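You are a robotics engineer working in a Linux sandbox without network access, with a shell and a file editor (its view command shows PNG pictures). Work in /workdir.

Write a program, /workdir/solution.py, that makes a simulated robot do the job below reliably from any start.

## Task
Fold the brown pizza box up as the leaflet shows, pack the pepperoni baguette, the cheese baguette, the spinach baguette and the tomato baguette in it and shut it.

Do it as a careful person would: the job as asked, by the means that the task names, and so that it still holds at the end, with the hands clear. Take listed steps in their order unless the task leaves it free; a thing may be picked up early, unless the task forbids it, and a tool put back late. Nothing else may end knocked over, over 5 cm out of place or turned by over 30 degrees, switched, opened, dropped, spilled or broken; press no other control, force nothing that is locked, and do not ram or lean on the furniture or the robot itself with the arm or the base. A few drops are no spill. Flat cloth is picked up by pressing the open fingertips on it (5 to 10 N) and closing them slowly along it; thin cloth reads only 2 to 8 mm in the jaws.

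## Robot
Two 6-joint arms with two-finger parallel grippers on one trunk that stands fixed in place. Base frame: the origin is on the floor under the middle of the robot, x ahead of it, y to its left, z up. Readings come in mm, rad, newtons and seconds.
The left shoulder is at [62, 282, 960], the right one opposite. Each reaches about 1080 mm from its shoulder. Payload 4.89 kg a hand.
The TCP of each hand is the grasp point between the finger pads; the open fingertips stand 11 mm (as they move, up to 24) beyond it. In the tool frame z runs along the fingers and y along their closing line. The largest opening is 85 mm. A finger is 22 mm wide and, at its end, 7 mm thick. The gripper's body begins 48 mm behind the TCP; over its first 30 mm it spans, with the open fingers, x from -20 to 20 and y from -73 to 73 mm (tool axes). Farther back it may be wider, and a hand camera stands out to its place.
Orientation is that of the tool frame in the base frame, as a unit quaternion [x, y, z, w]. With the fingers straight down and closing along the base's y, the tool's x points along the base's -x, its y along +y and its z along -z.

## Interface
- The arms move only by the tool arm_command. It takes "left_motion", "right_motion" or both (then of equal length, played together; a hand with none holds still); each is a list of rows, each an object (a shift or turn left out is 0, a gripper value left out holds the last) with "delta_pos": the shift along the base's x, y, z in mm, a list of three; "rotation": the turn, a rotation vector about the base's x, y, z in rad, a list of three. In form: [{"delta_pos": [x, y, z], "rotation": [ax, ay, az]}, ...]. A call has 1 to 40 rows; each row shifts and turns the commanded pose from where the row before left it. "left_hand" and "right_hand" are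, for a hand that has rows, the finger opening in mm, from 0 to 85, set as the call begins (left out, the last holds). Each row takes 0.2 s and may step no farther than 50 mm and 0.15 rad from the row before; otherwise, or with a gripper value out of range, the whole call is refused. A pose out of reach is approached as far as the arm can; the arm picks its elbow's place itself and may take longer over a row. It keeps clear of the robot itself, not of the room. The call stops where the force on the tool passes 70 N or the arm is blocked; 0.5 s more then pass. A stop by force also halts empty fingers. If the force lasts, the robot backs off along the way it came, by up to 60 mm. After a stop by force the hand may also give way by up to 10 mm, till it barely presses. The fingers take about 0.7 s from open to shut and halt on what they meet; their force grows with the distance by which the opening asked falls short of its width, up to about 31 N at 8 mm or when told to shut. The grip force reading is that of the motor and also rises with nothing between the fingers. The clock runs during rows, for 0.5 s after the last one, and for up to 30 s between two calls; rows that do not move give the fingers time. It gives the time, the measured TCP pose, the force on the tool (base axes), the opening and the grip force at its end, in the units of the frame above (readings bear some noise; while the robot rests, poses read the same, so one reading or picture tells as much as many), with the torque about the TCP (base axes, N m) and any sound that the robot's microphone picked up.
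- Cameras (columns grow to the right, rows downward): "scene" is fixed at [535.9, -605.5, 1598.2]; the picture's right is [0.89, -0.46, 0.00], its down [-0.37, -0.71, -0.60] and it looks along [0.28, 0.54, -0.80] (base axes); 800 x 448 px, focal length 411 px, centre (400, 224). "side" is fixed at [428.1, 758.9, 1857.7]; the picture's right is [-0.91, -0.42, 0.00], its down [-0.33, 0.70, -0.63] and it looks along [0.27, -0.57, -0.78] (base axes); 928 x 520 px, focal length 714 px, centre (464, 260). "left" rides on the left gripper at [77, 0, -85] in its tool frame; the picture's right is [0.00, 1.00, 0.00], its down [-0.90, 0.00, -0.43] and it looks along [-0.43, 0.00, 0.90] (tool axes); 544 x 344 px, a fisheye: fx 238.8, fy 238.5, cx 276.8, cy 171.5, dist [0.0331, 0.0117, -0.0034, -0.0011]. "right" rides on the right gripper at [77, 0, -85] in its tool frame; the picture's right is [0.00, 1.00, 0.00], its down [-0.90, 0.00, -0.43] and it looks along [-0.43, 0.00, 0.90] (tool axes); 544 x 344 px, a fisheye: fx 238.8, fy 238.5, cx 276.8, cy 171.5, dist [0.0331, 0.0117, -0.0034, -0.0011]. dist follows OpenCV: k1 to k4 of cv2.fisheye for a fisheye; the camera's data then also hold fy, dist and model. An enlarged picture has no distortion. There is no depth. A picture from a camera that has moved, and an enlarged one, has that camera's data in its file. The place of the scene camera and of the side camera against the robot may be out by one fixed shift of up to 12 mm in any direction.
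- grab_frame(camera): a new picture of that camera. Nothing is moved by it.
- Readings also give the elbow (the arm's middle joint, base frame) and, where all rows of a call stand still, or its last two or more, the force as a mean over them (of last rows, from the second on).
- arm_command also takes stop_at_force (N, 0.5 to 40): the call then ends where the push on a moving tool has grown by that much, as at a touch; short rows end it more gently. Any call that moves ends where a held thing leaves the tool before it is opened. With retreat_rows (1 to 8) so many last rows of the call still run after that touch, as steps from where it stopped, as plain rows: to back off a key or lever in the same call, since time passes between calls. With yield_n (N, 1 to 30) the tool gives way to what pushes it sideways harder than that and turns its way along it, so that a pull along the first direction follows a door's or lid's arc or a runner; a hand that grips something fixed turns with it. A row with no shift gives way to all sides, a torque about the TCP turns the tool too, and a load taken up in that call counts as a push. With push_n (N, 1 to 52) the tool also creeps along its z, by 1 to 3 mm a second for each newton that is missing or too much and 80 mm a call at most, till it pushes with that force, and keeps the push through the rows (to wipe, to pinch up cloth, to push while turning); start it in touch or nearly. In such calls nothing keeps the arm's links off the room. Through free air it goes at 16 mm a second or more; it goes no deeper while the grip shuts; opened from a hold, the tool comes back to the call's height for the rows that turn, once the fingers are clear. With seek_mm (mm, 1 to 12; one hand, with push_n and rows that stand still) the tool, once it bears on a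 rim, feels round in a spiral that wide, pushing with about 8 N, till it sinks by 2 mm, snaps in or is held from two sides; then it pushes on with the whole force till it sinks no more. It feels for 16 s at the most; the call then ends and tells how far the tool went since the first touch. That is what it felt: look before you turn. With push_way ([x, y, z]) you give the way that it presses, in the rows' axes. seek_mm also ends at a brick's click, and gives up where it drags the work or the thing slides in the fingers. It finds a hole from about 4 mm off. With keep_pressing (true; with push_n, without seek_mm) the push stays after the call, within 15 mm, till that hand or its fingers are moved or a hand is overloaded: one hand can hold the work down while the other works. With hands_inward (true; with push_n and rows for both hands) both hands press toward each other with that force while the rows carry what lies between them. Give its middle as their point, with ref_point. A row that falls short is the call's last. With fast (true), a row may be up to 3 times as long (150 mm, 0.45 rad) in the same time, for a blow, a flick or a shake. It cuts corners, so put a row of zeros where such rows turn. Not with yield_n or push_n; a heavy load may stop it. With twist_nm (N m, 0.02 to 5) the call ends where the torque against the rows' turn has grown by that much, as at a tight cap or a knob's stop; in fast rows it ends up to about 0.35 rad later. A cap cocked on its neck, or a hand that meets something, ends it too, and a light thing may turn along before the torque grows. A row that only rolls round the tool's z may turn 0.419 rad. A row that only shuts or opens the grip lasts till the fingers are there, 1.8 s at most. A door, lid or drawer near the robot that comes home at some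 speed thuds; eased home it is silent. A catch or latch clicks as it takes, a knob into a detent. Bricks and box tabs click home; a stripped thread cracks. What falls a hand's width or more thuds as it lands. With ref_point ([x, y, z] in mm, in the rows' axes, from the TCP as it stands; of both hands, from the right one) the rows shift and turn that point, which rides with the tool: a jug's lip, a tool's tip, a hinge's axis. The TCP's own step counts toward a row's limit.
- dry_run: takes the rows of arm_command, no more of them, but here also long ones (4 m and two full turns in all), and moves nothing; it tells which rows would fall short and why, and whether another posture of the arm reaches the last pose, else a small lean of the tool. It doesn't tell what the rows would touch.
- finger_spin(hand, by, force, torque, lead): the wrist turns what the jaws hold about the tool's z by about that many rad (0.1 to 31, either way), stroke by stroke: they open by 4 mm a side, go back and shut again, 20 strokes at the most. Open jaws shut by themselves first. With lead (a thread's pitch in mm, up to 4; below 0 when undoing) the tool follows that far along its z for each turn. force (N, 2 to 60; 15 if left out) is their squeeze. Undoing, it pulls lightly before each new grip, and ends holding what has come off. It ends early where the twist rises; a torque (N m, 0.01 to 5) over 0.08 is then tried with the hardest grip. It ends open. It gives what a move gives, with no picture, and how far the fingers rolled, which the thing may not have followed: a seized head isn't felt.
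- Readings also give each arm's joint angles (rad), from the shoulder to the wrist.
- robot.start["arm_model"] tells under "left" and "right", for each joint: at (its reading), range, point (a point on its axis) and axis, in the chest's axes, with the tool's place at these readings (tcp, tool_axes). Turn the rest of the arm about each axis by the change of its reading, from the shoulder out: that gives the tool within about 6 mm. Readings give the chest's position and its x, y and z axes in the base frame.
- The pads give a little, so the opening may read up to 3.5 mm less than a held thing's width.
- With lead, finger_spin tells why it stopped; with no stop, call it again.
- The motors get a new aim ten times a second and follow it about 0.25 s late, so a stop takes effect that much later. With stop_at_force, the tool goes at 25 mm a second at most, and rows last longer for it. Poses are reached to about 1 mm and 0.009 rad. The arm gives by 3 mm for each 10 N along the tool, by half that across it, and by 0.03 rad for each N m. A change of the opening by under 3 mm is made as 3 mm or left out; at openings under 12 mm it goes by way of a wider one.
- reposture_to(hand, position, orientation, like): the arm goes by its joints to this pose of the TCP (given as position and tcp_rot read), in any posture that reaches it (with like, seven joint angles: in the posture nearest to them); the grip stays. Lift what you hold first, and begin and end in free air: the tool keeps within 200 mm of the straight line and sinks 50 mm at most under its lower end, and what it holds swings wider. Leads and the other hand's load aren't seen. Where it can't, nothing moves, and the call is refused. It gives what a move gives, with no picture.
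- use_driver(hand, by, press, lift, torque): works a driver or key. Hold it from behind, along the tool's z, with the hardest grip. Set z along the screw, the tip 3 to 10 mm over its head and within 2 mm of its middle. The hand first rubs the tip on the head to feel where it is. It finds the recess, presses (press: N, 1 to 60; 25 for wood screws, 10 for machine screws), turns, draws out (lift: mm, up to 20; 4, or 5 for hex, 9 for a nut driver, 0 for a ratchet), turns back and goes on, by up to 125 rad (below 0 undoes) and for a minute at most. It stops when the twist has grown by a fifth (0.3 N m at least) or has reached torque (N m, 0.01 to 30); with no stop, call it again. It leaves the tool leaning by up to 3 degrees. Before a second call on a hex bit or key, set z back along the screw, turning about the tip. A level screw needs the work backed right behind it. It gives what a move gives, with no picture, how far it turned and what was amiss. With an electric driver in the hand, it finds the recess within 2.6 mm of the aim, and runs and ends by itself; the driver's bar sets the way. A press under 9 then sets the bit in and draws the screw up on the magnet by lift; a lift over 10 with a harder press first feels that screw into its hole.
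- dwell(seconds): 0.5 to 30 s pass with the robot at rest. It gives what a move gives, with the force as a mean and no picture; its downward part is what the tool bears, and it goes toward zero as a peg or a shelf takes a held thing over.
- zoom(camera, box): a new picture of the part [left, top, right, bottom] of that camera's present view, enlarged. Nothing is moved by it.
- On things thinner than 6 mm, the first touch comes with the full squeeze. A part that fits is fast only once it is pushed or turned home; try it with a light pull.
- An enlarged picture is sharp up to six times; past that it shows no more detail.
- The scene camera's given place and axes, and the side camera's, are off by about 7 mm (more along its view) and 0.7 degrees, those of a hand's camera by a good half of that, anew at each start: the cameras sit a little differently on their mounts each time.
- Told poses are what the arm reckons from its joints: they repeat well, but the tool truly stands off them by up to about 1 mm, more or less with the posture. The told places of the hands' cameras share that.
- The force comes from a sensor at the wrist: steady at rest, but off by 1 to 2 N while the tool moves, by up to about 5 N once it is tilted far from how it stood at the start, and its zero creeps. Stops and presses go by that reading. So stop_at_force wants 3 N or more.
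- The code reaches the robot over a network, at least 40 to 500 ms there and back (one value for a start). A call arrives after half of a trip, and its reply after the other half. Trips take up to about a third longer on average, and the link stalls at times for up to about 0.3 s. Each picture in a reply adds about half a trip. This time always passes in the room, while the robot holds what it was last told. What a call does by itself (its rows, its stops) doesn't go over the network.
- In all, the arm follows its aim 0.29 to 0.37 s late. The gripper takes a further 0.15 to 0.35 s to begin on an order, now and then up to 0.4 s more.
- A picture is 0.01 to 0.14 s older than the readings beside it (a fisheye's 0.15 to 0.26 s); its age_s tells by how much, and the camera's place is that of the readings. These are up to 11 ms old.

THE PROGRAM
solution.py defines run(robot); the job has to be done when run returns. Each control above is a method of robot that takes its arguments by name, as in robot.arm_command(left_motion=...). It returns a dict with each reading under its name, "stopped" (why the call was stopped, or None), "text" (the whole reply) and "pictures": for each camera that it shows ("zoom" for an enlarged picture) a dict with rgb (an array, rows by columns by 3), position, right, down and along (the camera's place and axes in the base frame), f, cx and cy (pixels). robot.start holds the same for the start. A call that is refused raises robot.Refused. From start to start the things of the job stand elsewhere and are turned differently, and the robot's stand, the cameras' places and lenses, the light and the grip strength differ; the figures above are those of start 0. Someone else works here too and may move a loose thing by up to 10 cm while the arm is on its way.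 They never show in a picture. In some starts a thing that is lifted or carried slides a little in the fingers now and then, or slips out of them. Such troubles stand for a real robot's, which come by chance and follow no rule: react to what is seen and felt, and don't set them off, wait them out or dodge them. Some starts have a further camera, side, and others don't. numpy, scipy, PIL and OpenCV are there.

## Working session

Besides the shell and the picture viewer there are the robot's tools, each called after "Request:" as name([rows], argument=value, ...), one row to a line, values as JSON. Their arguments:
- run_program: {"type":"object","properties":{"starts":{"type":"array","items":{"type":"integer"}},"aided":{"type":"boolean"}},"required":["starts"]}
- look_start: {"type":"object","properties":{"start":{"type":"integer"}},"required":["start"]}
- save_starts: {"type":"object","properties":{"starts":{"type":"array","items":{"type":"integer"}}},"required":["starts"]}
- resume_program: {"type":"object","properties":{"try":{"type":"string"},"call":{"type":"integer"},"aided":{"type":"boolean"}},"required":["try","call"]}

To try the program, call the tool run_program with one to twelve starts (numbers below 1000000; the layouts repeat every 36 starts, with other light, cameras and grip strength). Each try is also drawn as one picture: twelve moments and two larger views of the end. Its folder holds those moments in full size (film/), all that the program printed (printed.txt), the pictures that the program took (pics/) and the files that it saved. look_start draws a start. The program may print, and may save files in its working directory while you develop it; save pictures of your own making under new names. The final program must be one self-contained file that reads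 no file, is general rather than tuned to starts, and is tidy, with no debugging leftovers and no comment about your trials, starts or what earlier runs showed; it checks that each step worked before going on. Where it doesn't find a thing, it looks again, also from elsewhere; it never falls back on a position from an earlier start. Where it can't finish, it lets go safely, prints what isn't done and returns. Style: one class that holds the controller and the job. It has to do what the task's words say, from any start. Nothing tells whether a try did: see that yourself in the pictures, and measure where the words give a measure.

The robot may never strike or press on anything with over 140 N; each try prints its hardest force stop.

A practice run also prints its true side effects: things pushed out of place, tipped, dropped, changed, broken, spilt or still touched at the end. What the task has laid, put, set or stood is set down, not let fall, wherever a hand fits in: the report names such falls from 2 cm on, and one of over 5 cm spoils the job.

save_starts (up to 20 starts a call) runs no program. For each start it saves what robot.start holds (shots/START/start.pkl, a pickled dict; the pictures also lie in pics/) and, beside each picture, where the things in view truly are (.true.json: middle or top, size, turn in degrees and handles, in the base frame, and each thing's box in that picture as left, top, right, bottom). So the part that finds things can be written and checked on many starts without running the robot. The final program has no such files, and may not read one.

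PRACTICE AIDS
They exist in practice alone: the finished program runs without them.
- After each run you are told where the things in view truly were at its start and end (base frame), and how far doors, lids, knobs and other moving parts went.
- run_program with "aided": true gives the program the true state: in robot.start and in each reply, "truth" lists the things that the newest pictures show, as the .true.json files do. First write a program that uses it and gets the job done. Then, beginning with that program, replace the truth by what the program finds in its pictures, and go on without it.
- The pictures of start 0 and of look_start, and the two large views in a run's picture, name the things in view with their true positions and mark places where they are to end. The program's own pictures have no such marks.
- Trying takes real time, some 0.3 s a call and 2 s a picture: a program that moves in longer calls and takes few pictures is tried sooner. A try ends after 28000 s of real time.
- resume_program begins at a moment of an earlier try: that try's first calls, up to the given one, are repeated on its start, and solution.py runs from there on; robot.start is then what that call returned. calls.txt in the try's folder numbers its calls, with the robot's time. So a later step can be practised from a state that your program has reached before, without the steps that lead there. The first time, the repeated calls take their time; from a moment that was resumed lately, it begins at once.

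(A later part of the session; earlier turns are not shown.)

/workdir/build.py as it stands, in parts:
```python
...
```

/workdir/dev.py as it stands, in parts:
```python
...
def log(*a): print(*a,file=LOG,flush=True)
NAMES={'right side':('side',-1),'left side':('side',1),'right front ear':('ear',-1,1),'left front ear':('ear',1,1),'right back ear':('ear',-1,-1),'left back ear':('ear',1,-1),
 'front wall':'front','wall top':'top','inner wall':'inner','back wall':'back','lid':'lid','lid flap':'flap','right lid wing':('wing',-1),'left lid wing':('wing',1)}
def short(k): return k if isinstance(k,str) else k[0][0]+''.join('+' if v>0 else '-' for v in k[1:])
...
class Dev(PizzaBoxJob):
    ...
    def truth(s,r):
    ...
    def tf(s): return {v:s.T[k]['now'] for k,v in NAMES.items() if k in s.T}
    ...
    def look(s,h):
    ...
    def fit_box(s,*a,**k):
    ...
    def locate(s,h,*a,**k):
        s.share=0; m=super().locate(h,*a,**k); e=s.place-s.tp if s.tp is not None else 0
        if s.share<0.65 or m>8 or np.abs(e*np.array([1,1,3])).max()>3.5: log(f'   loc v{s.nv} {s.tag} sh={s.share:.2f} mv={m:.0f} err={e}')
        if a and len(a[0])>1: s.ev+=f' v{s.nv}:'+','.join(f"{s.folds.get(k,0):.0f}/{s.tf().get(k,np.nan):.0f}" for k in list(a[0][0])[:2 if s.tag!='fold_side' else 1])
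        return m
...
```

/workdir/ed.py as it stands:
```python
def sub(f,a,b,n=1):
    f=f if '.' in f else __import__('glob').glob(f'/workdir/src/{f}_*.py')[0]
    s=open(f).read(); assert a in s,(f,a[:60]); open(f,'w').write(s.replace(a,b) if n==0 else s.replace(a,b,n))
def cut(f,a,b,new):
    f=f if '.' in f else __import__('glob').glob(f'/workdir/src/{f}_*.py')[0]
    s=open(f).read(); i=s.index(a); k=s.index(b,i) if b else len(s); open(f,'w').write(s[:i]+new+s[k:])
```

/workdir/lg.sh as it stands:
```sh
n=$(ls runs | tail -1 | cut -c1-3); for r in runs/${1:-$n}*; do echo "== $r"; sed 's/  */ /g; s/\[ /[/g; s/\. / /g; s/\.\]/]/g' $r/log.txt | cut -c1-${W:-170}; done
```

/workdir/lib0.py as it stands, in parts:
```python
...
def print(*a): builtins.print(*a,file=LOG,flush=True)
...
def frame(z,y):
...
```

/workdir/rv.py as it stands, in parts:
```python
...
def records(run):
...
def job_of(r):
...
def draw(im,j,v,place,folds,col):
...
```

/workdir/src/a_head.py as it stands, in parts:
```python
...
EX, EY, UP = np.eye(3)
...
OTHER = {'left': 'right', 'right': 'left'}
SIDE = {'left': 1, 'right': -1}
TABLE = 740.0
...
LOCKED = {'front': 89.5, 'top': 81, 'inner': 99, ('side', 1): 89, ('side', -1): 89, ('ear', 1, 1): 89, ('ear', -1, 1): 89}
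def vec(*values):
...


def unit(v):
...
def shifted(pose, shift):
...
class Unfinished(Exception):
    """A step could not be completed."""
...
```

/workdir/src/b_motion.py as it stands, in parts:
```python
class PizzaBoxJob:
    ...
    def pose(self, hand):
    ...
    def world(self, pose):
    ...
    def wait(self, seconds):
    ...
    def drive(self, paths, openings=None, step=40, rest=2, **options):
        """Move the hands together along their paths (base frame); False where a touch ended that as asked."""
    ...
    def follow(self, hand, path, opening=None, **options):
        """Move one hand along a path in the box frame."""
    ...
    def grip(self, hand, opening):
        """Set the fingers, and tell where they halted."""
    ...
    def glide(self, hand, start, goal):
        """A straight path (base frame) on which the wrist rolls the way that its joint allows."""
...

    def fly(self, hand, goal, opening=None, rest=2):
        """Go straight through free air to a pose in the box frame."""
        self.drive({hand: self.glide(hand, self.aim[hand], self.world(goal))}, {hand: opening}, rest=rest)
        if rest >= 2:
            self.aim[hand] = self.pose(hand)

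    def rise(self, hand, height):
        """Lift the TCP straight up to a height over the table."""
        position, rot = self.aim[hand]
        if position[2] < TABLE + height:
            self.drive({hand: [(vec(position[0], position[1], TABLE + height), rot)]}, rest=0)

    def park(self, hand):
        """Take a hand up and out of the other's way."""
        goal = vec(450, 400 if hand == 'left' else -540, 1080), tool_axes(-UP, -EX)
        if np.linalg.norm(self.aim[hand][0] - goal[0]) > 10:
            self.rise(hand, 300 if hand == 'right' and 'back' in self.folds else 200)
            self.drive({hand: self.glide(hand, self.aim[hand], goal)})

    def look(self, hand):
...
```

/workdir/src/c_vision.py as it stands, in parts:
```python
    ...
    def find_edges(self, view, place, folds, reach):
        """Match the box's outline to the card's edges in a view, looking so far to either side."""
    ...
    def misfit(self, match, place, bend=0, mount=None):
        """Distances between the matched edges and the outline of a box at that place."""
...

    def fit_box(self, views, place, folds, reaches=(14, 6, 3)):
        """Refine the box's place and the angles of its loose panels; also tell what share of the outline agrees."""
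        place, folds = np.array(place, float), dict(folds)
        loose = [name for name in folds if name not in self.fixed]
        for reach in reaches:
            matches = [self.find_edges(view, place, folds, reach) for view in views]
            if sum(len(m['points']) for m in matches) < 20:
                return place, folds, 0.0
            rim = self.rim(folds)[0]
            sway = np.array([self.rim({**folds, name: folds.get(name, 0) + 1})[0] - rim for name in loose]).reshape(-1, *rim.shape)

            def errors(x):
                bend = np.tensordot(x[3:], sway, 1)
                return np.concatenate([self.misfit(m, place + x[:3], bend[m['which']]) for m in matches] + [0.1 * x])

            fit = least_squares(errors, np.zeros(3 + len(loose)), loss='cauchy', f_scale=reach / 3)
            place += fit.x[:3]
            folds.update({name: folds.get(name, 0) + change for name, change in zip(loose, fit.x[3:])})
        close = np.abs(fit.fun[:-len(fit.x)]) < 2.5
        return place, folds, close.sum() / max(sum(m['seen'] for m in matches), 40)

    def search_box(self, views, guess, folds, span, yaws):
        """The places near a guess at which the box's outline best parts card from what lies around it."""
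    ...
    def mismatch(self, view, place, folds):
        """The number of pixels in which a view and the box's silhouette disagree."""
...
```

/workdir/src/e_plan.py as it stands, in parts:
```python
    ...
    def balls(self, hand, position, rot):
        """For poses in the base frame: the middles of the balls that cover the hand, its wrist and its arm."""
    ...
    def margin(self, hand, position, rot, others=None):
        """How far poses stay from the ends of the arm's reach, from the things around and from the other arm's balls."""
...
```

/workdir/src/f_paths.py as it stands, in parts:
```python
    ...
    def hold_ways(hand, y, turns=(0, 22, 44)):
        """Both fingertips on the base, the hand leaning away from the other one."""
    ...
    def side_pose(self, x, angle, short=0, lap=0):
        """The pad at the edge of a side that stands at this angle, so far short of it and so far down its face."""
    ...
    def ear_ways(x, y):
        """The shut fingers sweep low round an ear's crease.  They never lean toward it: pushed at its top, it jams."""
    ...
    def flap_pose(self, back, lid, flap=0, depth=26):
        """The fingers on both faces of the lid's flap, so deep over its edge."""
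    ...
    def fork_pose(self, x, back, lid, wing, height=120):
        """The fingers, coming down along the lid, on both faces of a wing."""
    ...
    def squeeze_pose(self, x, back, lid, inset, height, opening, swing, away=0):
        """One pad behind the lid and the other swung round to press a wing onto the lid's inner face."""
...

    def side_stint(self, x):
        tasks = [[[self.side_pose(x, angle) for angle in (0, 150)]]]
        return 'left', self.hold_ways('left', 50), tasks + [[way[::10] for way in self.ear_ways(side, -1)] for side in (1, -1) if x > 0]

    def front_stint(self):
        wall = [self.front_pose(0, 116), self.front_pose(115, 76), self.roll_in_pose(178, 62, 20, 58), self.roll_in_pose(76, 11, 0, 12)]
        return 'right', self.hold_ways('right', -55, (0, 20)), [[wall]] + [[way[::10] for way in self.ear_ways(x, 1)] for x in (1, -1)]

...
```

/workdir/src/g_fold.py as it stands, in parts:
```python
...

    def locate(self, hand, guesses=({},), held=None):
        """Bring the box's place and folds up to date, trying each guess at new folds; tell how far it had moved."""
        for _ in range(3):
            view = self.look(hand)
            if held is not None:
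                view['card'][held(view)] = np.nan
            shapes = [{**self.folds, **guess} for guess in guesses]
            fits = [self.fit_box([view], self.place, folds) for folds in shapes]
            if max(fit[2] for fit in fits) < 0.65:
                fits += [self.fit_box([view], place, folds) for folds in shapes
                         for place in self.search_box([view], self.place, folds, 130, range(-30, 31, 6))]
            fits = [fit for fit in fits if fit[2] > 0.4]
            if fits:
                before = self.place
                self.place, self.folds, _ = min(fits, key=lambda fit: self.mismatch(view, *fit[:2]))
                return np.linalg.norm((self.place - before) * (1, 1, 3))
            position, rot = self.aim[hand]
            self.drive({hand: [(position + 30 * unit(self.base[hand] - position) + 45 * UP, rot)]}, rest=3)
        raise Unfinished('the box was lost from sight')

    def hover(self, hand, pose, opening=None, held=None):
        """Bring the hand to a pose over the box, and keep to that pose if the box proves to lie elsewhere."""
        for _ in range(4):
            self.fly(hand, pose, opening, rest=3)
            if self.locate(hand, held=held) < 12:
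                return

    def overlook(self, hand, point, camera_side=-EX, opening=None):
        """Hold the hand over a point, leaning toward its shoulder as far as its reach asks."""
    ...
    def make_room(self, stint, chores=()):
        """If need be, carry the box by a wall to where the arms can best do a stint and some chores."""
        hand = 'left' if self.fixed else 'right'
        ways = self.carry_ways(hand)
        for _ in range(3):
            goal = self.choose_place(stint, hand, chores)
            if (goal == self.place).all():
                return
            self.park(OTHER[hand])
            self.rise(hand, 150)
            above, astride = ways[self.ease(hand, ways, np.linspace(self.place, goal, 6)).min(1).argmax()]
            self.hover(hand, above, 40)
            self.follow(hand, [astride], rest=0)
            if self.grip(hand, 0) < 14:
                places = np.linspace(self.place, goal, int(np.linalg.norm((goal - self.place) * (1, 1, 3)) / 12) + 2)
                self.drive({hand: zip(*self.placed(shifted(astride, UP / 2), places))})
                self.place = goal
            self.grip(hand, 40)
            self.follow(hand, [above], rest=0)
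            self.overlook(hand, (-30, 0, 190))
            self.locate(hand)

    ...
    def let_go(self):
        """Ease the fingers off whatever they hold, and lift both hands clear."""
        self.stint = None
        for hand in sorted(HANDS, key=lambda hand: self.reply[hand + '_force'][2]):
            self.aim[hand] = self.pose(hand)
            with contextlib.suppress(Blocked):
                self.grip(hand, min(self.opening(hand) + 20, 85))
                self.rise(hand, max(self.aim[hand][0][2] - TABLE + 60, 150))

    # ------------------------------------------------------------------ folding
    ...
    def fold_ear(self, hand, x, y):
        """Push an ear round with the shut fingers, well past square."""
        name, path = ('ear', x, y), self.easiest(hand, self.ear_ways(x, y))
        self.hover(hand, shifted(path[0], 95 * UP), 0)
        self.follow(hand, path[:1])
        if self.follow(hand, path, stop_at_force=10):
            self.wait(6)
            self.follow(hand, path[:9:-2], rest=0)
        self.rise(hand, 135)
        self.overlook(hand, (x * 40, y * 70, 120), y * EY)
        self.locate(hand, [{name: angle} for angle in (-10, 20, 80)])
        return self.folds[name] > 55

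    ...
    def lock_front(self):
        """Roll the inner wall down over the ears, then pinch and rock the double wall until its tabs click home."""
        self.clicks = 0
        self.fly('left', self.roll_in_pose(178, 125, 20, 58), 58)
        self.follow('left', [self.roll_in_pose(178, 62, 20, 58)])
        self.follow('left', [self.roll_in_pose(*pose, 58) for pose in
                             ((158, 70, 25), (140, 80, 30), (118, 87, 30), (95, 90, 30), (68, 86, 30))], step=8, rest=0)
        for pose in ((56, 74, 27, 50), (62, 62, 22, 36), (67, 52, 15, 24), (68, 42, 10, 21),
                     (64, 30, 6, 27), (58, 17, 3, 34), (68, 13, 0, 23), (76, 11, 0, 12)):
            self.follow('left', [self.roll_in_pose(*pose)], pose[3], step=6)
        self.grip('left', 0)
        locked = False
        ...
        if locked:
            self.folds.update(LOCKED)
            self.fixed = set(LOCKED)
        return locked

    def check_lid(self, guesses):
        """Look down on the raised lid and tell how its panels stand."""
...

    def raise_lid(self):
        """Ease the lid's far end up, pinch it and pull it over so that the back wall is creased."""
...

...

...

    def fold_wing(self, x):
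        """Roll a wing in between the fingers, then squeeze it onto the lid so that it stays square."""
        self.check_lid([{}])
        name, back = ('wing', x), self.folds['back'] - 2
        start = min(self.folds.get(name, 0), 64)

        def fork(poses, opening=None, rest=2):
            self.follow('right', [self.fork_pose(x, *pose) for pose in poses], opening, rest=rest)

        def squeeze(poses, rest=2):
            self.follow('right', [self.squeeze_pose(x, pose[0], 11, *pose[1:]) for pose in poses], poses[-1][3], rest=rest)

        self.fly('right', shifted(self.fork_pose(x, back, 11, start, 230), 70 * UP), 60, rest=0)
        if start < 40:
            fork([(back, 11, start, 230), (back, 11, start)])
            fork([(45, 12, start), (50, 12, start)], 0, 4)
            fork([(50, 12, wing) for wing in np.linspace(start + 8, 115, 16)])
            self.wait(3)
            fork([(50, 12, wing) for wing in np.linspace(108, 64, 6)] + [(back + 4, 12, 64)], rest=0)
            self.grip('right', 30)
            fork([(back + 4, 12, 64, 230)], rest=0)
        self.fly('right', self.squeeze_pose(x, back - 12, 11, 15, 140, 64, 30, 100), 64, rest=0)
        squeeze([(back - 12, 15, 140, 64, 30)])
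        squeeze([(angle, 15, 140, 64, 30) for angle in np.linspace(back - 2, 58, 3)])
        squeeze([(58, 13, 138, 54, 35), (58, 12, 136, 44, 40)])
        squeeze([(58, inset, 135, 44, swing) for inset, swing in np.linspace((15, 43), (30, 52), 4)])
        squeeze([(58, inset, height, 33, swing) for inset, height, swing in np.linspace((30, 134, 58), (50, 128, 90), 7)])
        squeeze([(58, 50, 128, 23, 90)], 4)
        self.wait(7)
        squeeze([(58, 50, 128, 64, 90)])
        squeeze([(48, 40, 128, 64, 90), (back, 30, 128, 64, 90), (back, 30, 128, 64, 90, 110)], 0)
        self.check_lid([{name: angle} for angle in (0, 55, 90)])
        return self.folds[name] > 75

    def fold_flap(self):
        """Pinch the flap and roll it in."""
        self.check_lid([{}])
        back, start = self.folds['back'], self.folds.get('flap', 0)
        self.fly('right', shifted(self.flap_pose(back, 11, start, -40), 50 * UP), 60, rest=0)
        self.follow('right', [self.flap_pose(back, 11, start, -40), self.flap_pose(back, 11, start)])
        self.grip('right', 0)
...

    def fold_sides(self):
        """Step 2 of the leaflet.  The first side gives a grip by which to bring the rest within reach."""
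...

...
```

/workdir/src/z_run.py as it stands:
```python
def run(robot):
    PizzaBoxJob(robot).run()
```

View /workdir/v/a.png

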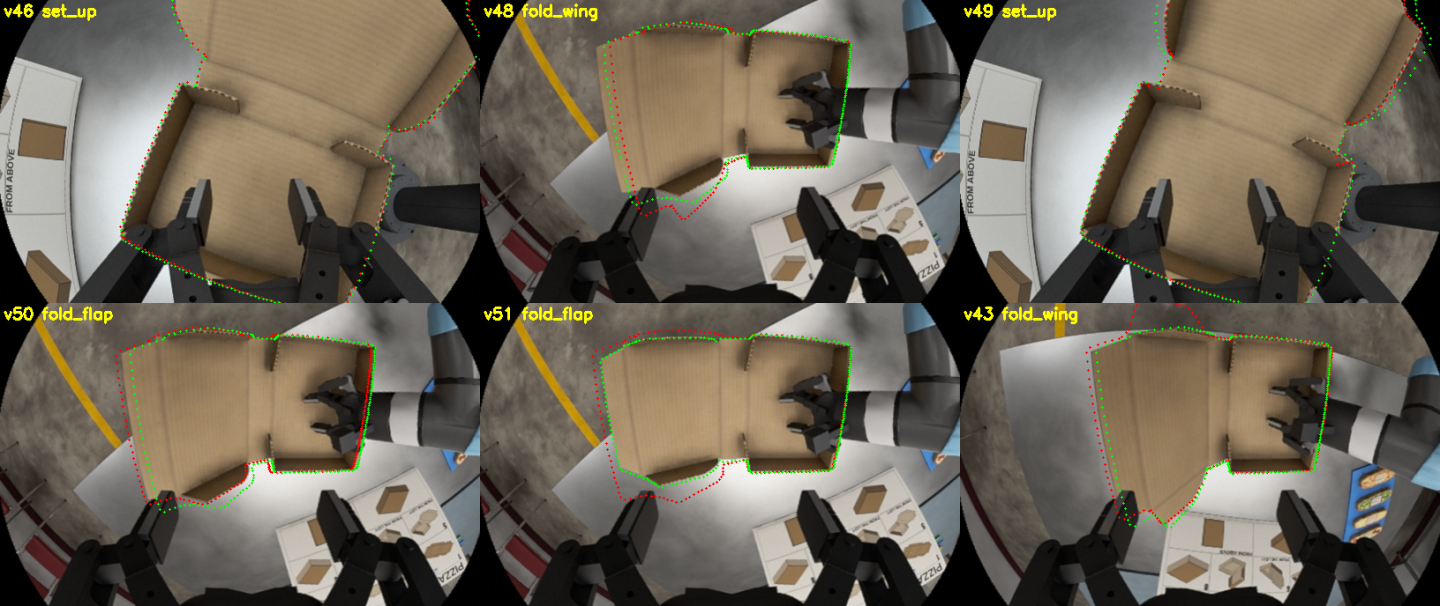

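Request:
resume_program(try="059_start34", call=293, aided=true)

```text
start 34: the program ran to its end; ended at 729 s after 13 calls; force stops 0; side effects: snack box is still touched; picture: runs/060_start34/film.png
truly, at the start (base frame, mm): brown pizza box middle [806.0, -251.0, 741.0], turned 179.0 degrees; pepperoni baguette middle [1076.0, 172.0, 757.0], turned 113.0 degrees; brown pizza box inside top [806.0, -253.0, 743.0], turned 179.0 degrees; cheese baguette middle [1002.0, 143.0, 757.0], turned 108.0 degrees; spinach baguette middle [927.0, 115.0, 757.0], turned 112.0 degrees; tomato baguette middle [852.0, 87.0, 757.0], turned 110.0 degrees; brown pizza box right side middle [661.0, -249.0, 741.0], turned to 0.0 degrees (shut 90.0, open 0.0); brown pizza box right front ear middle [663.0, -136.0, 741.0], turned to -0.0 degrees (shut 90.0, open 0.0); brown pizza box right back ear middle [659.0, -361.0, 741.0], turned to 0.0 degrees (shut 90.0, open 0.0); brown pizza box front wall middle [808.0, -138.0, 741.0], turned to -0.0 degrees (shut 90.0, open 0.0); brown pizza box wall top middle [809.0, -108.0, 741.0], turned to -0.0 degrees (shut 90.0, open 0.0); brown pizza box right lid wing middle [667.0, -474.0, 741.0], turned to 0.0 degrees (shut 90.0, open 0.0)
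truly, at the end (base frame, mm): brown pizza box middle [732.0, -234.0, 741.0], turned 148.0 degrees; pepperoni baguette middle [1076.0, 172.0, 757.0], turned 113.0 degrees; brown pizza box inside top [731.0, -235.0, 743.0], turned 148.0 degrees; cheese baguette middle [1002.0, 143.0, 757.0], turned 108.0 degrees; spinach baguette middle [927.0, 115.0, 757.0], turned 112.0 degrees; tomato baguette middle [852.0, 87.0, 757.0], turned 110.0 degrees; brown pizza box inner wall middle [774.0, -166.0, 770.0], turned to 100.8 degrees (shut 90.0, open 0.0); brown pizza box front wall middle [778.0, -160.0, 768.0], turned to 89.6 degrees (shut 90.0, open 0.0); brown pizza box wall top middle [776.0, -163.0, 795.0], turned to 78.3 degrees (shut 90.0, open 0.0); brown pizza box left side middle [834.0, -297.0, 768.0], turned to 88.6 degrees (shut 90.0, open 0.0); brown pizza box back wall middle [672.0, -330.0, 744.0], turned to 5.2 degrees (shut 90.0, open 0.0); brown pizza box left front ear middle [853.0, -211.0, 769.0], turned to 89.9 degrees (shut 90.0, open 0.0); brown pizza box left back ear middle [762.0, -357.0, 769.0], turned to 78.9 degrees (shut 90.0, open 0.0); brown pizza box right side middle [630.0, -170.0, 768.0], turned to 88.6 degrees (shut 90.0, open 0.0); brown pizza box right front ear middle [699.0, -115.0, 769.0], turned to 89.9 degrees (shut 90.0, open 0.0); brown pizza box right back ear middle [608.0, -261.0, 769.0], turned to 79.0 degrees (shut 90.0, open 0.0)
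truly, parts that move: brown pizza box right side turns from 90 (shut) to 0 (open) degrees: 0 at the start, 0 to 145.9 on the way, 88.6 at the end; brown pizza box right front ear turns from 90 (shut) to 0 (open) degrees: -0 at the start, -27.1 to 137.5 on the way, 89.9 at the end; brown pizza box right back ear turns from 90 (shut) to 0 (open) degrees: 0 at the start, -27 to 135.5 on the way, 79 at the end; brown pizza box front wall turns from 90 (shut) to 0 (open) degrees: -0 at the start, -0 to 90.5 on the way, 89.6 at the end; brown pizza box wall top turns from 90 (shut) to 0 (open) degrees: -0 at the start, -0 to 98.5 on the way, 78.3 at the end; brown pizza box right lid wing turns from 90 (shut) to 0 (open) degrees: 0 at the start, 0 to 152 on the way, 89.6 at the end; brown pizza box inner wall turns from 90 (shut) to 0 (open) degrees: -0 at the start, -1.4 to 109.3 on the way, 100.8 at the end; brown pizza box back wall turns from 90 (shut) to 0 (open) degrees: -0 at the start, -0.2 to 90.5 on the way, 5.2 at the end
```

```bash
cd /workdir && W=420 sh lg.sh; python - <<'E'
from rv import *
R=records('059_start34')
for i in range(39,52):
    r=R[i]; print(i,r['tag'],{k:round(v) for k,v in r['folds'].items() if k in('back','lid','flap')},{k:round(v) for k,v in r['tf'].items() if k in('back','lid','flap')})
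E
```

```text
== runs/060_start34
{('side', -1): 89, ('ear', -1, 1): 89, ('ear', -1, -1): np.float64(123.58265871265459), ('side', 1): 89, ('ear', 1, 1): 89, ('ear', 1, -1): np.float64(135.02645331751145), 'front': 89.5, 'top': 81, 'inner': 99, 'back': np.float64(24.90399915421857), 'lid': np.float64(24.879457732891545), ('wing', -1): np.float64(86.99662977219161), ('wing', 1): np.float64(90.15978511332443)}
  1 r [0.6 -129.6 302.9] F[-0.8 -1.4 0.7] o84.8 back=25 
  3 r [0.4 -338.8 222.1] F[0.6 -0.1 2.4] o60.0 back=25 flap=-4 
  4 r [0.5 -286.6 134.6] F[0.7 -5.6 6.9] o60.5 back=6 flap=-5 
  5 r [0.9 -285.9 134.8] F[-0.4 -14.8 15.9] o0.0 back=0 flap=-20 
  6 r [0.4 -255.5 132.7] F[0.9 -1.2 -0.1] o0.0 back=5 lid=21 flap=-36 
  7 r [0.4 -255.5 132.7] F[1.1 -1.1 0.1] o0.0 back=5 lid=21 flap=-36 
  8 r [-0.2 -266.5 136.2] F[-0.3 -1.2 0.4] o0.0 back=5 lid=21 flap=-36 
  9 r [0 -266.8 139.6] F[-0.1 -1.2 0.4] o40.0 back=5 lid=21 flap=-36 
  10 r [0 -264.9 205 ] F[-0.4 -1.3 0 ] o40.0 back=5 lid=21 flap=-36 
  11 r [-0.2 -265.5 277.8] F[-0.7 -0.9 0.1] o40.0 back=5 lid=21 flap=-36 
  12 r [-0 -129.5 303.4] F[-0.3 -0.6 0.5] o85.2 back=5 lid=21 flap=-36 
{('side', -1): 89, ('ear', -1, 1): 89, ('ear', -1, -1): np.float64(123.58265871265459), ('side', 1): 89, ('ear', 1, 1): 89, ('ear', 1, -1): np.float64(135.02645331751145), 'front': 89.5, 'top': 81, 'inner': 99, 'back': np.float64(-0.2984047351700678), 'lid': np.float64(32.1021681728912), ('wing', -1): np.float64(91.18542389662655), ('wing', 1): np.float64(96.1011620533045), 'flap': np.float64(37.66743996964309)}
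end 306 s-=89 s+=89 e-+=90 e++=90 e--=79 e+-=79 front=90 top=78 inner=101 back=5 lid=21 flap=-36
39 raise_lid {} {'back': 0, 'lid': 0, 'flap': 0}
40 raise_lid {} {'back': 42, 'lid': 15, 'flap': -1}
41 set_up {'back': 43, 'lid': 15} {'back': 42, 'lid': 15, 'flap': -1}
42 fold_wing {'back': 42, 'lid': 16} {'back': 42, 'lid': 15, 'flap': -1}
43 fold_wing {'back': 42, 'lid': 15} {'back': 41, 'lid': 22, 'flap': 1}
44 set_up {'back': 40, 'lid': 20} {'back': 41, 'lid': 22, 'flap': 1}
45 set_up {'back': 40, 'lid': 19} {'back': 40, 'lid': 18, 'flap': 1}
46 set_up {'back': 42, 'lid': 17} {'back': 40, 'lid': 18, 'flap': 1}
47 fold_wing {'back': 58, 'lid': -1} {'back': 40, 'lid': 18, 'flap': 1}
48 fold_wing {'back': 39, 'lid': 20} {'back': 26, 'lid': 31, 'flap': -4}
49 set_up {'back': 25, 'lid': 22} {'back': 26, 'lid': 31, 'flap': -4}
50 fold_flap {'back': 25, 'lid': 25} {'back': 25, 'lid': 31, 'flap': -4}
51 fold_flap {'back': 25, 'lid': 21} {'back': 6, 'lid': 22, 'flap': -37}
```

```bash
cd /workdir && cat > c1.py <<'E'
j.tag='x'
_n=j.note
def note(r):
    _n(r)
    if j.robot.n>3 and 'lid' not in j.live: 
        j.truth(robot.grab_frame(camera='scene')); log('      scene',' '.join(f'{short(k)}={v:.0f}' for k,v in j.tf().items() if short(k) in VA and [n for n in NAMES if NAMES[n]==k][0] in j.live))
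j.note=note
try: j.fold_wing(1)
except Blocked as e: log(e)
E
python build.py from=059_start34:fold_wing1 custom=c1.py v=x va=back,lid,w+ vh=right
```

```text
resume runs/059_start34 262
1182 lines
```

Request:
resume_program(try="059_start34", call=262, aided=true)

```text
start 34: the program ran to its end; ended at 681 s after 35 calls; force stops 0; side effects: snack box is still touched; picture: runs/061_start34/film.png
truly, at the start (base frame, mm): brown pizza box middle [806.0, -251.0, 741.0], turned 179.0 degrees; pepperoni baguette middle [1076.0, 172.0, 757.0], turned 113.0 degrees; brown pizza box inside top [806.0, -253.0, 743.0], turned 179.0 degrees; cheese baguette middle [1002.0, 143.0, 757.0], turned 108.0 degrees; spinach baguette middle [927.0, 115.0, 757.0], turned 112.0 degrees; tomato baguette middle [852.0, 87.0, 757.0], turned 110.0 degrees; brown pizza box right side middle [661.0, -249.0, 741.0], turned to 0.0 degrees (shut 90.0, open 0.0); brown pizza box right front ear middle [663.0, -136.0, 741.0], turned to -0.0 degrees (shut 90.0, open 0.0); brown pizza box right back ear middle [659.0, -361.0, 741.0], turned to 0.0 degrees (shut 90.0, open 0.0); brown pizza box front wall middle [808.0, -138.0, 741.0], turned to -0.0 degrees (shut 90.0, open 0.0); brown pizza box wall top middle [809.0, -108.0, 741.0], turned to -0.0 degrees (shut 90.0, open 0.0); brown pizza box right lid wing middle [667.0, -474.0, 741.0], turned to 0.0 degrees (shut 90.0, open 0.0)
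truly, at the end (base frame, mm): brown pizza box middle [731.0, -234.0, 741.0], turned 148.0 degrees; pepperoni baguette middle [1076.0, 172.0, 757.0], turned 113.0 degrees; brown pizza box inside top [730.0, -235.0, 743.0], turned 148.0 degrees; cheese baguette middle [1002.0, 143.0, 757.0], turned 108.0 degrees; spinach baguette middle [927.0, 115.0, 757.0], turned 112.0 degrees; tomato baguette middle [852.0, 87.0, 757.0], turned 110.0 degrees; brown pizza box inner wall middle [773.0, -166.0, 770.0], turned to 100.8 degrees (shut 90.0, open 0.0); brown pizza box front wall middle [777.0, -160.0, 768.0], turned to 89.6 degrees (shut 90.0, open 0.0); brown pizza box wall top middle [775.0, -163.0, 795.0], turned to 78.3 degrees (shut 90.0, open 0.0); brown pizza box left side middle [832.0, -298.0, 768.0], turned to 88.5 degrees (shut 90.0, open 0.0); brown pizza box back wall middle [672.0, -326.0, 755.0], turned to 29.8 degrees (shut 90.0, open 0.0); brown pizza box left back ear middle [761.0, -356.0, 769.0], turned to 82.6 degrees (shut 90.0, open 0.0); brown pizza box left front ear middle [852.0, -212.0, 769.0], turned to 89.9 degrees (shut 90.0, open 0.0); brown pizza box right side middle [630.0, -170.0, 768.0], turned to 88.5 degrees (shut 90.0, open 0.0); brown pizza box right back ear middle [608.0, -259.0, 769.0], turned to 82.6 degrees (shut 90.0, open 0.0); brown pizza box right front ear middle [699.0, -115.0, 769.0], turned to 89.9 degrees (shut 90.0, open 0.0)
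truly, parts that move: brown pizza box right side turns from 90 (shut) to 0 (open) degrees: 0 at the start, 0 to 145.9 on the way, 88.5 at the end; brown pizza box right front ear turns from 90 (shut) to 0 (open) degrees: -0 at the start, -27.1 to 137.5 on the way, 89.9 at the end; brown pizza box right back ear turns from 90 (shut) to 0 (open) degrees: 0 at the start, -27 to 135.5 on the way, 82.6 at the end; brown pizza box front wall turns from 90 (shut) to 0 (open) degrees: -0 at the start, -0 to 90.5 on the way, 89.6 at the end; brown pizza box wall top turns from 90 (shut) to 0 (open) degrees: -0 at the start, -0 to 98.5 on the way, 78.3 at the end; brown pizza box right lid wing turns from 90 (shut) to 0 (open) degrees: 0 at the start, 0 to 152 on the way, 89.6 at the end; brown pizza box inner wall turns from 90 (shut) to 0 (open) degrees: -0 at the start, -1.4 to 109.3 on the way, 100.8 at the end; brown pizza box back wall turns from 90 (shut) to 0 (open) degrees: -0 at the start, -0.2 to 90.5 on the way, 29.8 at the end
```

```bash
cd /workdir && W=150 sh lg.sh
```

```text
== runs/061_start34
  1 r [1.1 -129 303.1] F[-1.3 -1.4 0.1] o84.8 back=40 
 loc v1 x sh=0.92 mv=8 err=[-0.6 -0.7 -0.4]
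  3 r [147.3 -285.6 281.4] F[-0.3 0.2 2.1] o60.0 back=40 
  4 r [147.8 -213.3 131.1] F[1.9 -4.4 7.2] o61.2 back=12 w+=1 
 scene back=12 w+=1
  5 r [147.1 -178.8 148.4] F[-0.3 -4.3 2 ] o4.5 back=24 w+=1 
 scene back=24 w+=1
  6 r [103.3 -152.7 163.8] F[9.3 -2.7 3.6] o3.5 back=31 lid=37 w+=114 
  7 r [103.1 -152.8 163.9] F[8.7 -3 3.9] o3.5 back=31 lid=37 w+=114 
  8 r [129.8 -174.5 152.9] F[1.8 -1.6 4.2] o3.2 back=23 lid=37 w+=64 
 scene back=23 w+=64
  9 r [128.9 -175.3 152.1] F[0.9 -0.4 1.6] o30.0 back=23 lid=37 w+=64 
 scene back=23 w+=64
  10 r [128.9 -240.4 240.7] F[-0.2 -0.4 2.1] o30.0 back=23 lid=37 w+=64 
 scene back=23
  11 r [184.6 -293.9 149.4] F[1.4 0.2 3.6] o64.0 back=23 lid=37 w+=64 
 scene back=23
  12 r [126.8 -228.2 101.1] F[1.6 -0.1 3.3] o64.0 back=23 lid=37 w+=64 
 scene back=23 w+=64
  13 r [126.5 -152.5 161.1] F[1.1 -1.9 1.6] o64.0 back=31 lid=37 w+=64 
 scene back=38 w+=64
  14 r [122.2 -154 162.6] F[1 -0.2 1.9] o44.0 back=44 lid=37 w+=66 
 scene back=44 w+=66
  15 r [103.2 -149.5 164.2] F[3.9 -0.3 1.3] o44.5 back=47 lid=26 w+=106 
  16 r [77.8 -146.7 167.7] F[17.2 -3.1 3.9] o32.8 back=45 lid=29 w+=140 
  17 r [76.4 -151.1 165.4] F[12.5 -2.3 4.3] o24.5 back=45 lid=29 w+=153 
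  18 r [75.8 -151 165.5] F[10.1 -2.5 4.7] o24.5 back=45 lid=29 w+=154 
  19 r [72.6 -130.3 171.1] F[1.1 -0.8 2 ] o63.5 back=47 lid=30 w+=92 
  20 r [155.8 -246.1 213.2] F[0.8 -1.1 2 ] o63.5 back=30 lid=30 w+=92 
 scene back=30
  21 r [155.9 -245.9 289.2] F[0.8 -1.3 1.8] o63.5 back=30 lid=30 w+=92 
 scene back=30
  22 r [0.8 -129.6 304 ] F[-1 -0.1 1.1] o85.2 back=30 lid=30 w+=92 
 scene back=30
end 285 s-=88 s+=88 e-+=90 e++=90 e--=83 e+-=83 front=90 top=78 inner=101 back=30 lid=30 flap=-5 w+=92
```

```bash
cd /workdir
python - <<'E'
from ed import *
# vision: several views, stiff priors for the panels that are not in question
sub('c','''    def fit_box(self, views, place, folds, reaches=(14, 6, 3)):
        """Refine the box's place and the angles of its loose panels; also tell what share of the outline agrees."""
        place, folds = np.array(place, float), dict(folds)
        loose = [name for name in folds if name not in self.fixed]
''','''    def fit_box(self, views, place, folds, reaches=(14, 6, 3), doubtful=()):
        """Refine the box's place and the angles of its loose panels; also tell what share of the outline agrees."""
        place, folds = np.array(place, float), dict(folds)
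        loose = [name for name in folds if name not in self.fixed]
        trust = vec(0.1, 0.1, 0.1, *(0.1 if name in doubtful else 0.4 for name in loose))
''')
sub('c',"""                return np.concatenate([self.misfit(m, place + x[:3], bend[m['which']]) for m in matches] + [0.1 * x])

            fit = least_squares(errors, np.zeros(3 + len(loose)), loss='cauchy', f_scale=reach / 3)
""","""                misfits = np.concatenate([self.misfit(m, place + x[:3], bend[m['which']]) for m in matches])
                return np.concatenate([np.sign(misfits) * reach / 3 * np.sqrt(np.log1p((3 * misfits / reach) ** 2)), trust * x])

            fit = least_squares(errors, np.zeros(3 + len(loose)))
""")
sub('c',"close = np.abs(fit.fun[:-len(fit.x)]) < 2.5","close = np.abs(fit.fun[:-len(fit.x)]) < 1.4 * reach / 3")
cut('g',"    def locate(self","    def hover",'''    def locate(self, hand, guesses=({},), earlier=(), held=None):
        """Bring the box's place and folds up to date, trying each guess at new folds; tell how far it had moved."""
        for _ in range(3):
            views = [self.look(hand), *earlier]
            if held is not None:
                views[0]['card'][held(views[0])] = np.nan
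            starts = [(self.place, guess) for guess in guesses]
            for search in (False, True):
                if search:
                    starts += [(place, guess) for guess in guesses
                               for place in self.search_box(views[:1], self.place, {**self.folds, **guess}, 130, range(-30, 31, 6))]
                fits = [self.fit_box(views, place, {**self.folds, **guess}, doubtful=guess) for place, guess in starts]
                if max(fit[2] for fit in fits) > 0.65:
                    break
            fits = [fit for fit in fits if fit[2] > 0.4]
            if fits:
                before = self.place
                self.place, self.folds, _ = min(fits, key=lambda fit: sum(self.mismatch(view, *fit[:2]) for view in views))
                return np.linalg.norm((self.place - before) * (1, 1, 3))
            position, rot = self.aim[hand]
            self.drive({hand: [(position + 30 * unit(self.base[hand] - position) + 45 * UP, rot)]}, rest=3)
        raise Unfinished('the box was lost from sight')

''')
sub('g',"""            self.folds.update(LOCKED)
            self.fixed = set(LOCKED)
""","""            self.folds.update(LOCKED)
            self.fixed = set(self.folds)
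""")
cut('g',"    def check_lid","    def raise_lid",'''    def check_lid(self, guesses=({},)):
        """Look at the raised lid from above its face and from above its edge; tell the angles of back wall and lid."""
        self.rise('right', 300)
        self.overlook('right', (0, -130, 290), -EX, 85)
        first = self.look('right')
        self.overlook('right', (0, -270, 300))
        self.locate('right', [{'back': self.folds.get('back', 0), 'lid': self.folds.get('lid', 0), **guess} for guess in guesses], [first])
        return self.folds['back'], self.folds['lid']

''')
cut('g',"    def fold_wing(self","    def fold_sides",'''    def fold_wing(self, x):
        """Roll a wing in between the fingers, then squeeze it onto the lid so that it stays square."""
        name, (back, lid) = ('wing', x), self.check_lid()
        start, ahead = min(self.folds.get(name, 0), 64), max(58, back + lid - 5)

        def fork(poses, opening=None, rest=2):
            self.follow('right', [self.fork_pose(x, pose[0], lid, *pose[1:]) for pose in poses], opening, rest=rest)

        def squeeze(poses, rest=2):
            self.follow('right', [self.squeeze_pose(x, *pose) for pose in poses], poses[-1][4], rest=rest)

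        if start < 40:
            self.fly('right', self.fork_pose(x, back, lid, start, 250), 76, rest=0)
            fork([(back, start)], rest=0)
            fork([(back + 4, start), (back + 8, start)], 0, 5)
            fork([(back + 8, wing) for wing in np.linspace(start + 8, 115, 16)])
            self.wait(3)
            fork([(back + 8, wing) for wing in np.linspace(108, 64, 6)] + [(back + 2, 64)], rest=0)
            self.grip('right', 36)
            fork([(back + 2, 64, 230)], rest=0)
        self.fly('right', self.squeeze_pose(x, back - 12, lid, 15, 140, 64, 30, 100), 64, rest=0)
        squeeze([(back - 12, lid, 15, 140, 64, 30)])
        squeeze([(*angles, 15, 140, 64, 30) for angles in np.linspace((back - 2, lid), (ahead, 11), 3)])
        squeeze([(ahead, 11, 13, 138, 54, 35), (ahead, 11, 12, 136, 44, 40)])
        squeeze([(ahead, 11, inset, 135, 44, swing) for inset, swing in np.linspace((15, 43), (30, 52), 4)])
        squeeze([(ahead, 11, inset, height, 33, swing) for inset, height, swing in np.linspace((30, 134, 58), (50, 128, 90), 7)])
        squeeze([(ahead, 11, 50, 128, 23, 90)], 4)
        self.wait(7)
        squeeze([(ahead, 11, 50, 128, 76, 90)], 4)
        squeeze([(back, lid, 30, 128, 76, 90), (back, lid, 30, 128, 76, 90, 110)], 0)
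        self.check_lid([{name: angle} for angle in (0, 55, 90)])
        return self.folds[name] > 75

    def fold_flap(self):
        """Pinch the flap and roll it in."""
        (back, lid), start = self.check_lid(), self.folds.get('flap', 0)
        self.fly('right', self.flap_pose(back, lid, start, -50), 76, rest=0)
        self.follow('right', [self.flap_pose(back, lid, start)])
        if self.grip('right', 0) > 1.5:
            self.follow('right', [self.flap_pose(back, lid, flap) for flap in np.linspace(start + 8, 96, 13)])
            self.wait(5)
            self.follow('right', [self.flap_pose(back, lid, flap) for flap in np.linspace(90, 55, 6)])
            start = 55
        self.grip('right', 45)
        self.follow('right', [self.flap_pose(back, lid, start, -40)], rest=0)
        self.check_lid([{'flap': angle} for angle in (0, 25, 55)])
        return self.folds['flap'] > 38

''')
cut('b',"    def fly(self","    def rise",'''    def route(self, hand, goal):
        """A path (base frame) through free air: straight, or by the detour that keeps best clear of the other arm."""
        start = self.aim[hand]
        straight = self.glide(hand, start, goal)
        paths = [straight]
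        for share, way, lift in itertools.product((0.5, 0.15, 0.85), (0 * EX, EY * SIDE[hand], -EX, EX), (0, 110)):
            via = shifted(straight[int(share * len(straight))], 140 * way + lift * UP)
            paths.append(self.glide(hand, start, via) + self.glide(hand, via, goal))
        others = self.balls(OTHER[hand], *self.aim[OTHER[hand]])[None]
        lacks = [np.maximum(12 - self.margin(hand, *map(np.array, zip(*path)), others), 0) for path in paths]
        return paths[np.argmin([(lack ** 2).sum() + 5 * len(lack) for lack in lacks])]

    def fly(self, hand, goal, opening=None, rest=2):
        """Go through free air to a pose in the box frame."""
        self.drive({hand: self.route(hand, self.world(goal))}, {hand: opening}, rest=rest)
        if rest >= 2:
            self.aim[hand] = self.pose(hand)

''')
sub('b',"            self.drive({hand: self.glide(hand, self.aim[hand], goal)})\n","            self.drive({hand: self.route(hand, goal)})\n")
sub('b',"            self.rise(hand, 300 if hand == 'right' and 'back' in self.folds else 200)","            self.rise(hand, 300 if hand == 'right' and 'back' in self.folds else 130)")
sub('g',"""                self.rise(hand, max(self.aim[hand][0][2] - TABLE + 60, 150))
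""","""                self.rise(hand, 130)
""")
sub('g',"        self.rise(hand, 150)\n        self.park(OTHER[hand])\n        if self.folds.get","        self.rise(hand, 130)\n        self.park(OTHER[hand])\n        if self.folds.get")
sub('f',"        tasks = [[[self.side_pose(x, angle) for angle in (0, 150)]]]\n        return 'left', self.hold_ways('left', 50), tasks + [[way[::10] for way in self.ear_ways(side, -1)] for side in (1, -1) if x > 0]",
"        side = [shifted(self.side_pose(x, 0), 110 * UP), self.side_pose(x, 0), self.side_pose(x, 150)]\n        return 'left', self.hold_ways('left', 50), [[side]] + (self.ear_tasks(-1) if x > 0 else [])")
sub('f',"    def side_stint","    def ear_tasks(self, y):\n        return [[[shifted(pose, lift * UP) for pose in way[::10] for lift in (0, 95)] for way in self.ear_ways(x, y)] for x in (1, -1)]\n\n    def side_stint")
sub('f',"[[wall]] + [[way[::10] for way in self.ear_ways(x, 1)] for x in (1, -1)]","[[wall]] + self.ear_tasks(1)")
sub('f',"self.hold_ways('right', -55, (0, 20))","self.hold_ways('right', -55, (0, 20, -20))")
sub('g',"self.rise(hand, 135)\n        self.overlook(hand, (x * 40","self.rise(hand, 115)\n        self.overlook(hand, (x * 40")
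sub('dev.py',"if a and len(a[0])>1: s.ev+=f' v{s.nv}:'+','.join(f\"{s.folds.get(k,0):.0f}/{s.tf().get(k,np.nan):.0f}\" for k in list(a[0][0])[:2 if s.tag!='fold_side' else 1])",
"if a and len(a[0][0]): s.ev+=f' v{s.nv}:'+','.join(f\"{s.folds.get(k,0):.0f}/{s.tf().get(k,np.nan):.0f}\" for k in list(a[0][0])[:3 if s.tag!='fold_side' else 1])")
E
python t11.py 054_start27 054_start34; cat > t12.py <<'E'
from rv import *
R=records(sys.argv[1]); out=[]
for i,r in R.items():
    if i<15 or r['tp'] is None: continue
    j,v=job_of(r); 
    if 'inner' in j.folds:
        j.folds.update({('ear',1,-1):82,('ear',-1,-1):82}); j.fixed=set(LOCKED)|{('ear',1,-1),('ear',-1,-1)}
    fo={k:r['tf'].get(k,0)+2 for k in j.folds if k not in j.fixed}; t=time.time()
    p,f,sh=j.fit_box([v],r['tp']+(2,-2,0.5),{**j.folds,**fo}); e=p-r['tp']
    if sh<0.8 or np.abs(e*(1,1,3)).max()>2.5: out.append(f"v{i} {r['tag']} sh={sh:.2f} {e.round(1)} {time.time()-t:.2f}s")
print('\n'.join(out))
E
python t12.py 059_start34
```

```text
054_start27 [ 818. -235.   12.] [(68, 'far', 0), (78, 'arm6/6', 2)]
side [ 768. -285.   -2.] []
front [ 743. -260.   26.] [(9, 'far', 1)]
back [ 743. -260.   12.] [(27, 'arm2/6', 3)]
w- [ 743. -260.   12.] []
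w+ [ 718. -260.  -30.] []
flap [ 718. -260.  -30.] [(11, 'arm6/6', 4)]
shut [ 693. -235.  -23.] []
054_start34 [ 806. -251.   -2.] [(55, 'far', 0), (63, 'arm6/6', 2)]
side [ 731. -251.   -2.] []
front [ 706. -226.   12.] []
back [ 706. -226.   12.] [(27, 'arm2/6', 3)]
w- [ 706. -226.   12.] []
w+ [ 681. -226.  -23.] []
flap [ 681. -226.  -23.] [(15, 'arm6/6', 4)]
shut [ 681. -226.  -23.] []
v17 fold_side sh=0.62 [-1.3 -0.9 -0.8] 0.10s
v21 fold_side sh=0.99 [-1.6  2.4 -1. ] 0.21s
v22 fold_side sh=0.63 [-0.9  0.9 -1. ] 0.20s
v23 fold_ear sh=0.99 [ 0.3  1.9 -1. ] 0.30s
v29 set_up sh=0.99 [-1.3  3.7 -0.9] 0.32s
v30 fold_ear sh=0.93 [-2.7 -2.9 -1. ] 0.31s
v33 fold_ear sh=0.95 [-2.2 -0.3 -1.2] 0.28s
v35 raise_front sh=0.75 [-2.3 -1.1 -0.3] 0.30s
v37 set_up sh=0.89 [ 0.5 -1.4 -0.9] 0.10s
v38 set_up sh=0.77 [ 1.9 -0.6 -0.8] 0.12s
v39 raise_lid sh=0.76 [ 2.4  0.2 -0.8] 0.12s
v40 raise_lid sh=0.45 [-1.2  0.8 -0.8] 0.11s
v45 set_up sh=0.91 [-0.  -1.8 -0.9] 0.21s
v46 set_up sh=0.71 [-5.2 -7.5 -0.1] 0.22s
v49 set_up sh=0.78 [-4.9 -6.8 -0.2] 0.25s
v51 fold_flap sh=0.82 [-1.1 -0.2 -0.8] 0.26s
```

```bash
cd /workdir && cat > t13.py <<'E'
from rv import *
R=records(sys.argv[1]); tiles=[]
for a in sys.argv[2:]:
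    r=R[int(a)]; j,v=job_of(r)
    if 'inner' in j.folds: j.folds.update({('ear',1,-1):82,('ear',-1,-1):82}); j.fixed=set(LOCKED)|{('ear',1,-1),('ear',-1,-1)}
    fo={**j.folds,**{k:r['tf'].get(k,0) for k in j.folds if k not in j.fixed}}
    im=r['pic']['rgb'][:,:,::-1].copy(); im=(255*(im/255)**0.7).astype(np.uint8)
    c=cv2.cvtColor((np.nan_to_num(np.clip(v['card'],0,1),nan=0.3)*255).astype(np.uint8),cv2.COLOR_GRAY2BGR)
    m=j.find_edges(v,r['tp'],fo,14); draw(c,j,v,r['tp'],fo,(0,200,0))
    for q in m['target']: cv2.circle(c,(int(q[0]),int(q[1])),1,(0,0,255),-1)
    p,f,sh=j.fit_box([v],r['tp'],fo); draw(im,j,v,p,f,(0,0,255)); tiles.append(np.hstack([im,c]))
cv2.imwrite('v/a.png',np.vstack(tiles))
E
python t13.py 059_start34 46 40
```

```text
(no output)
```

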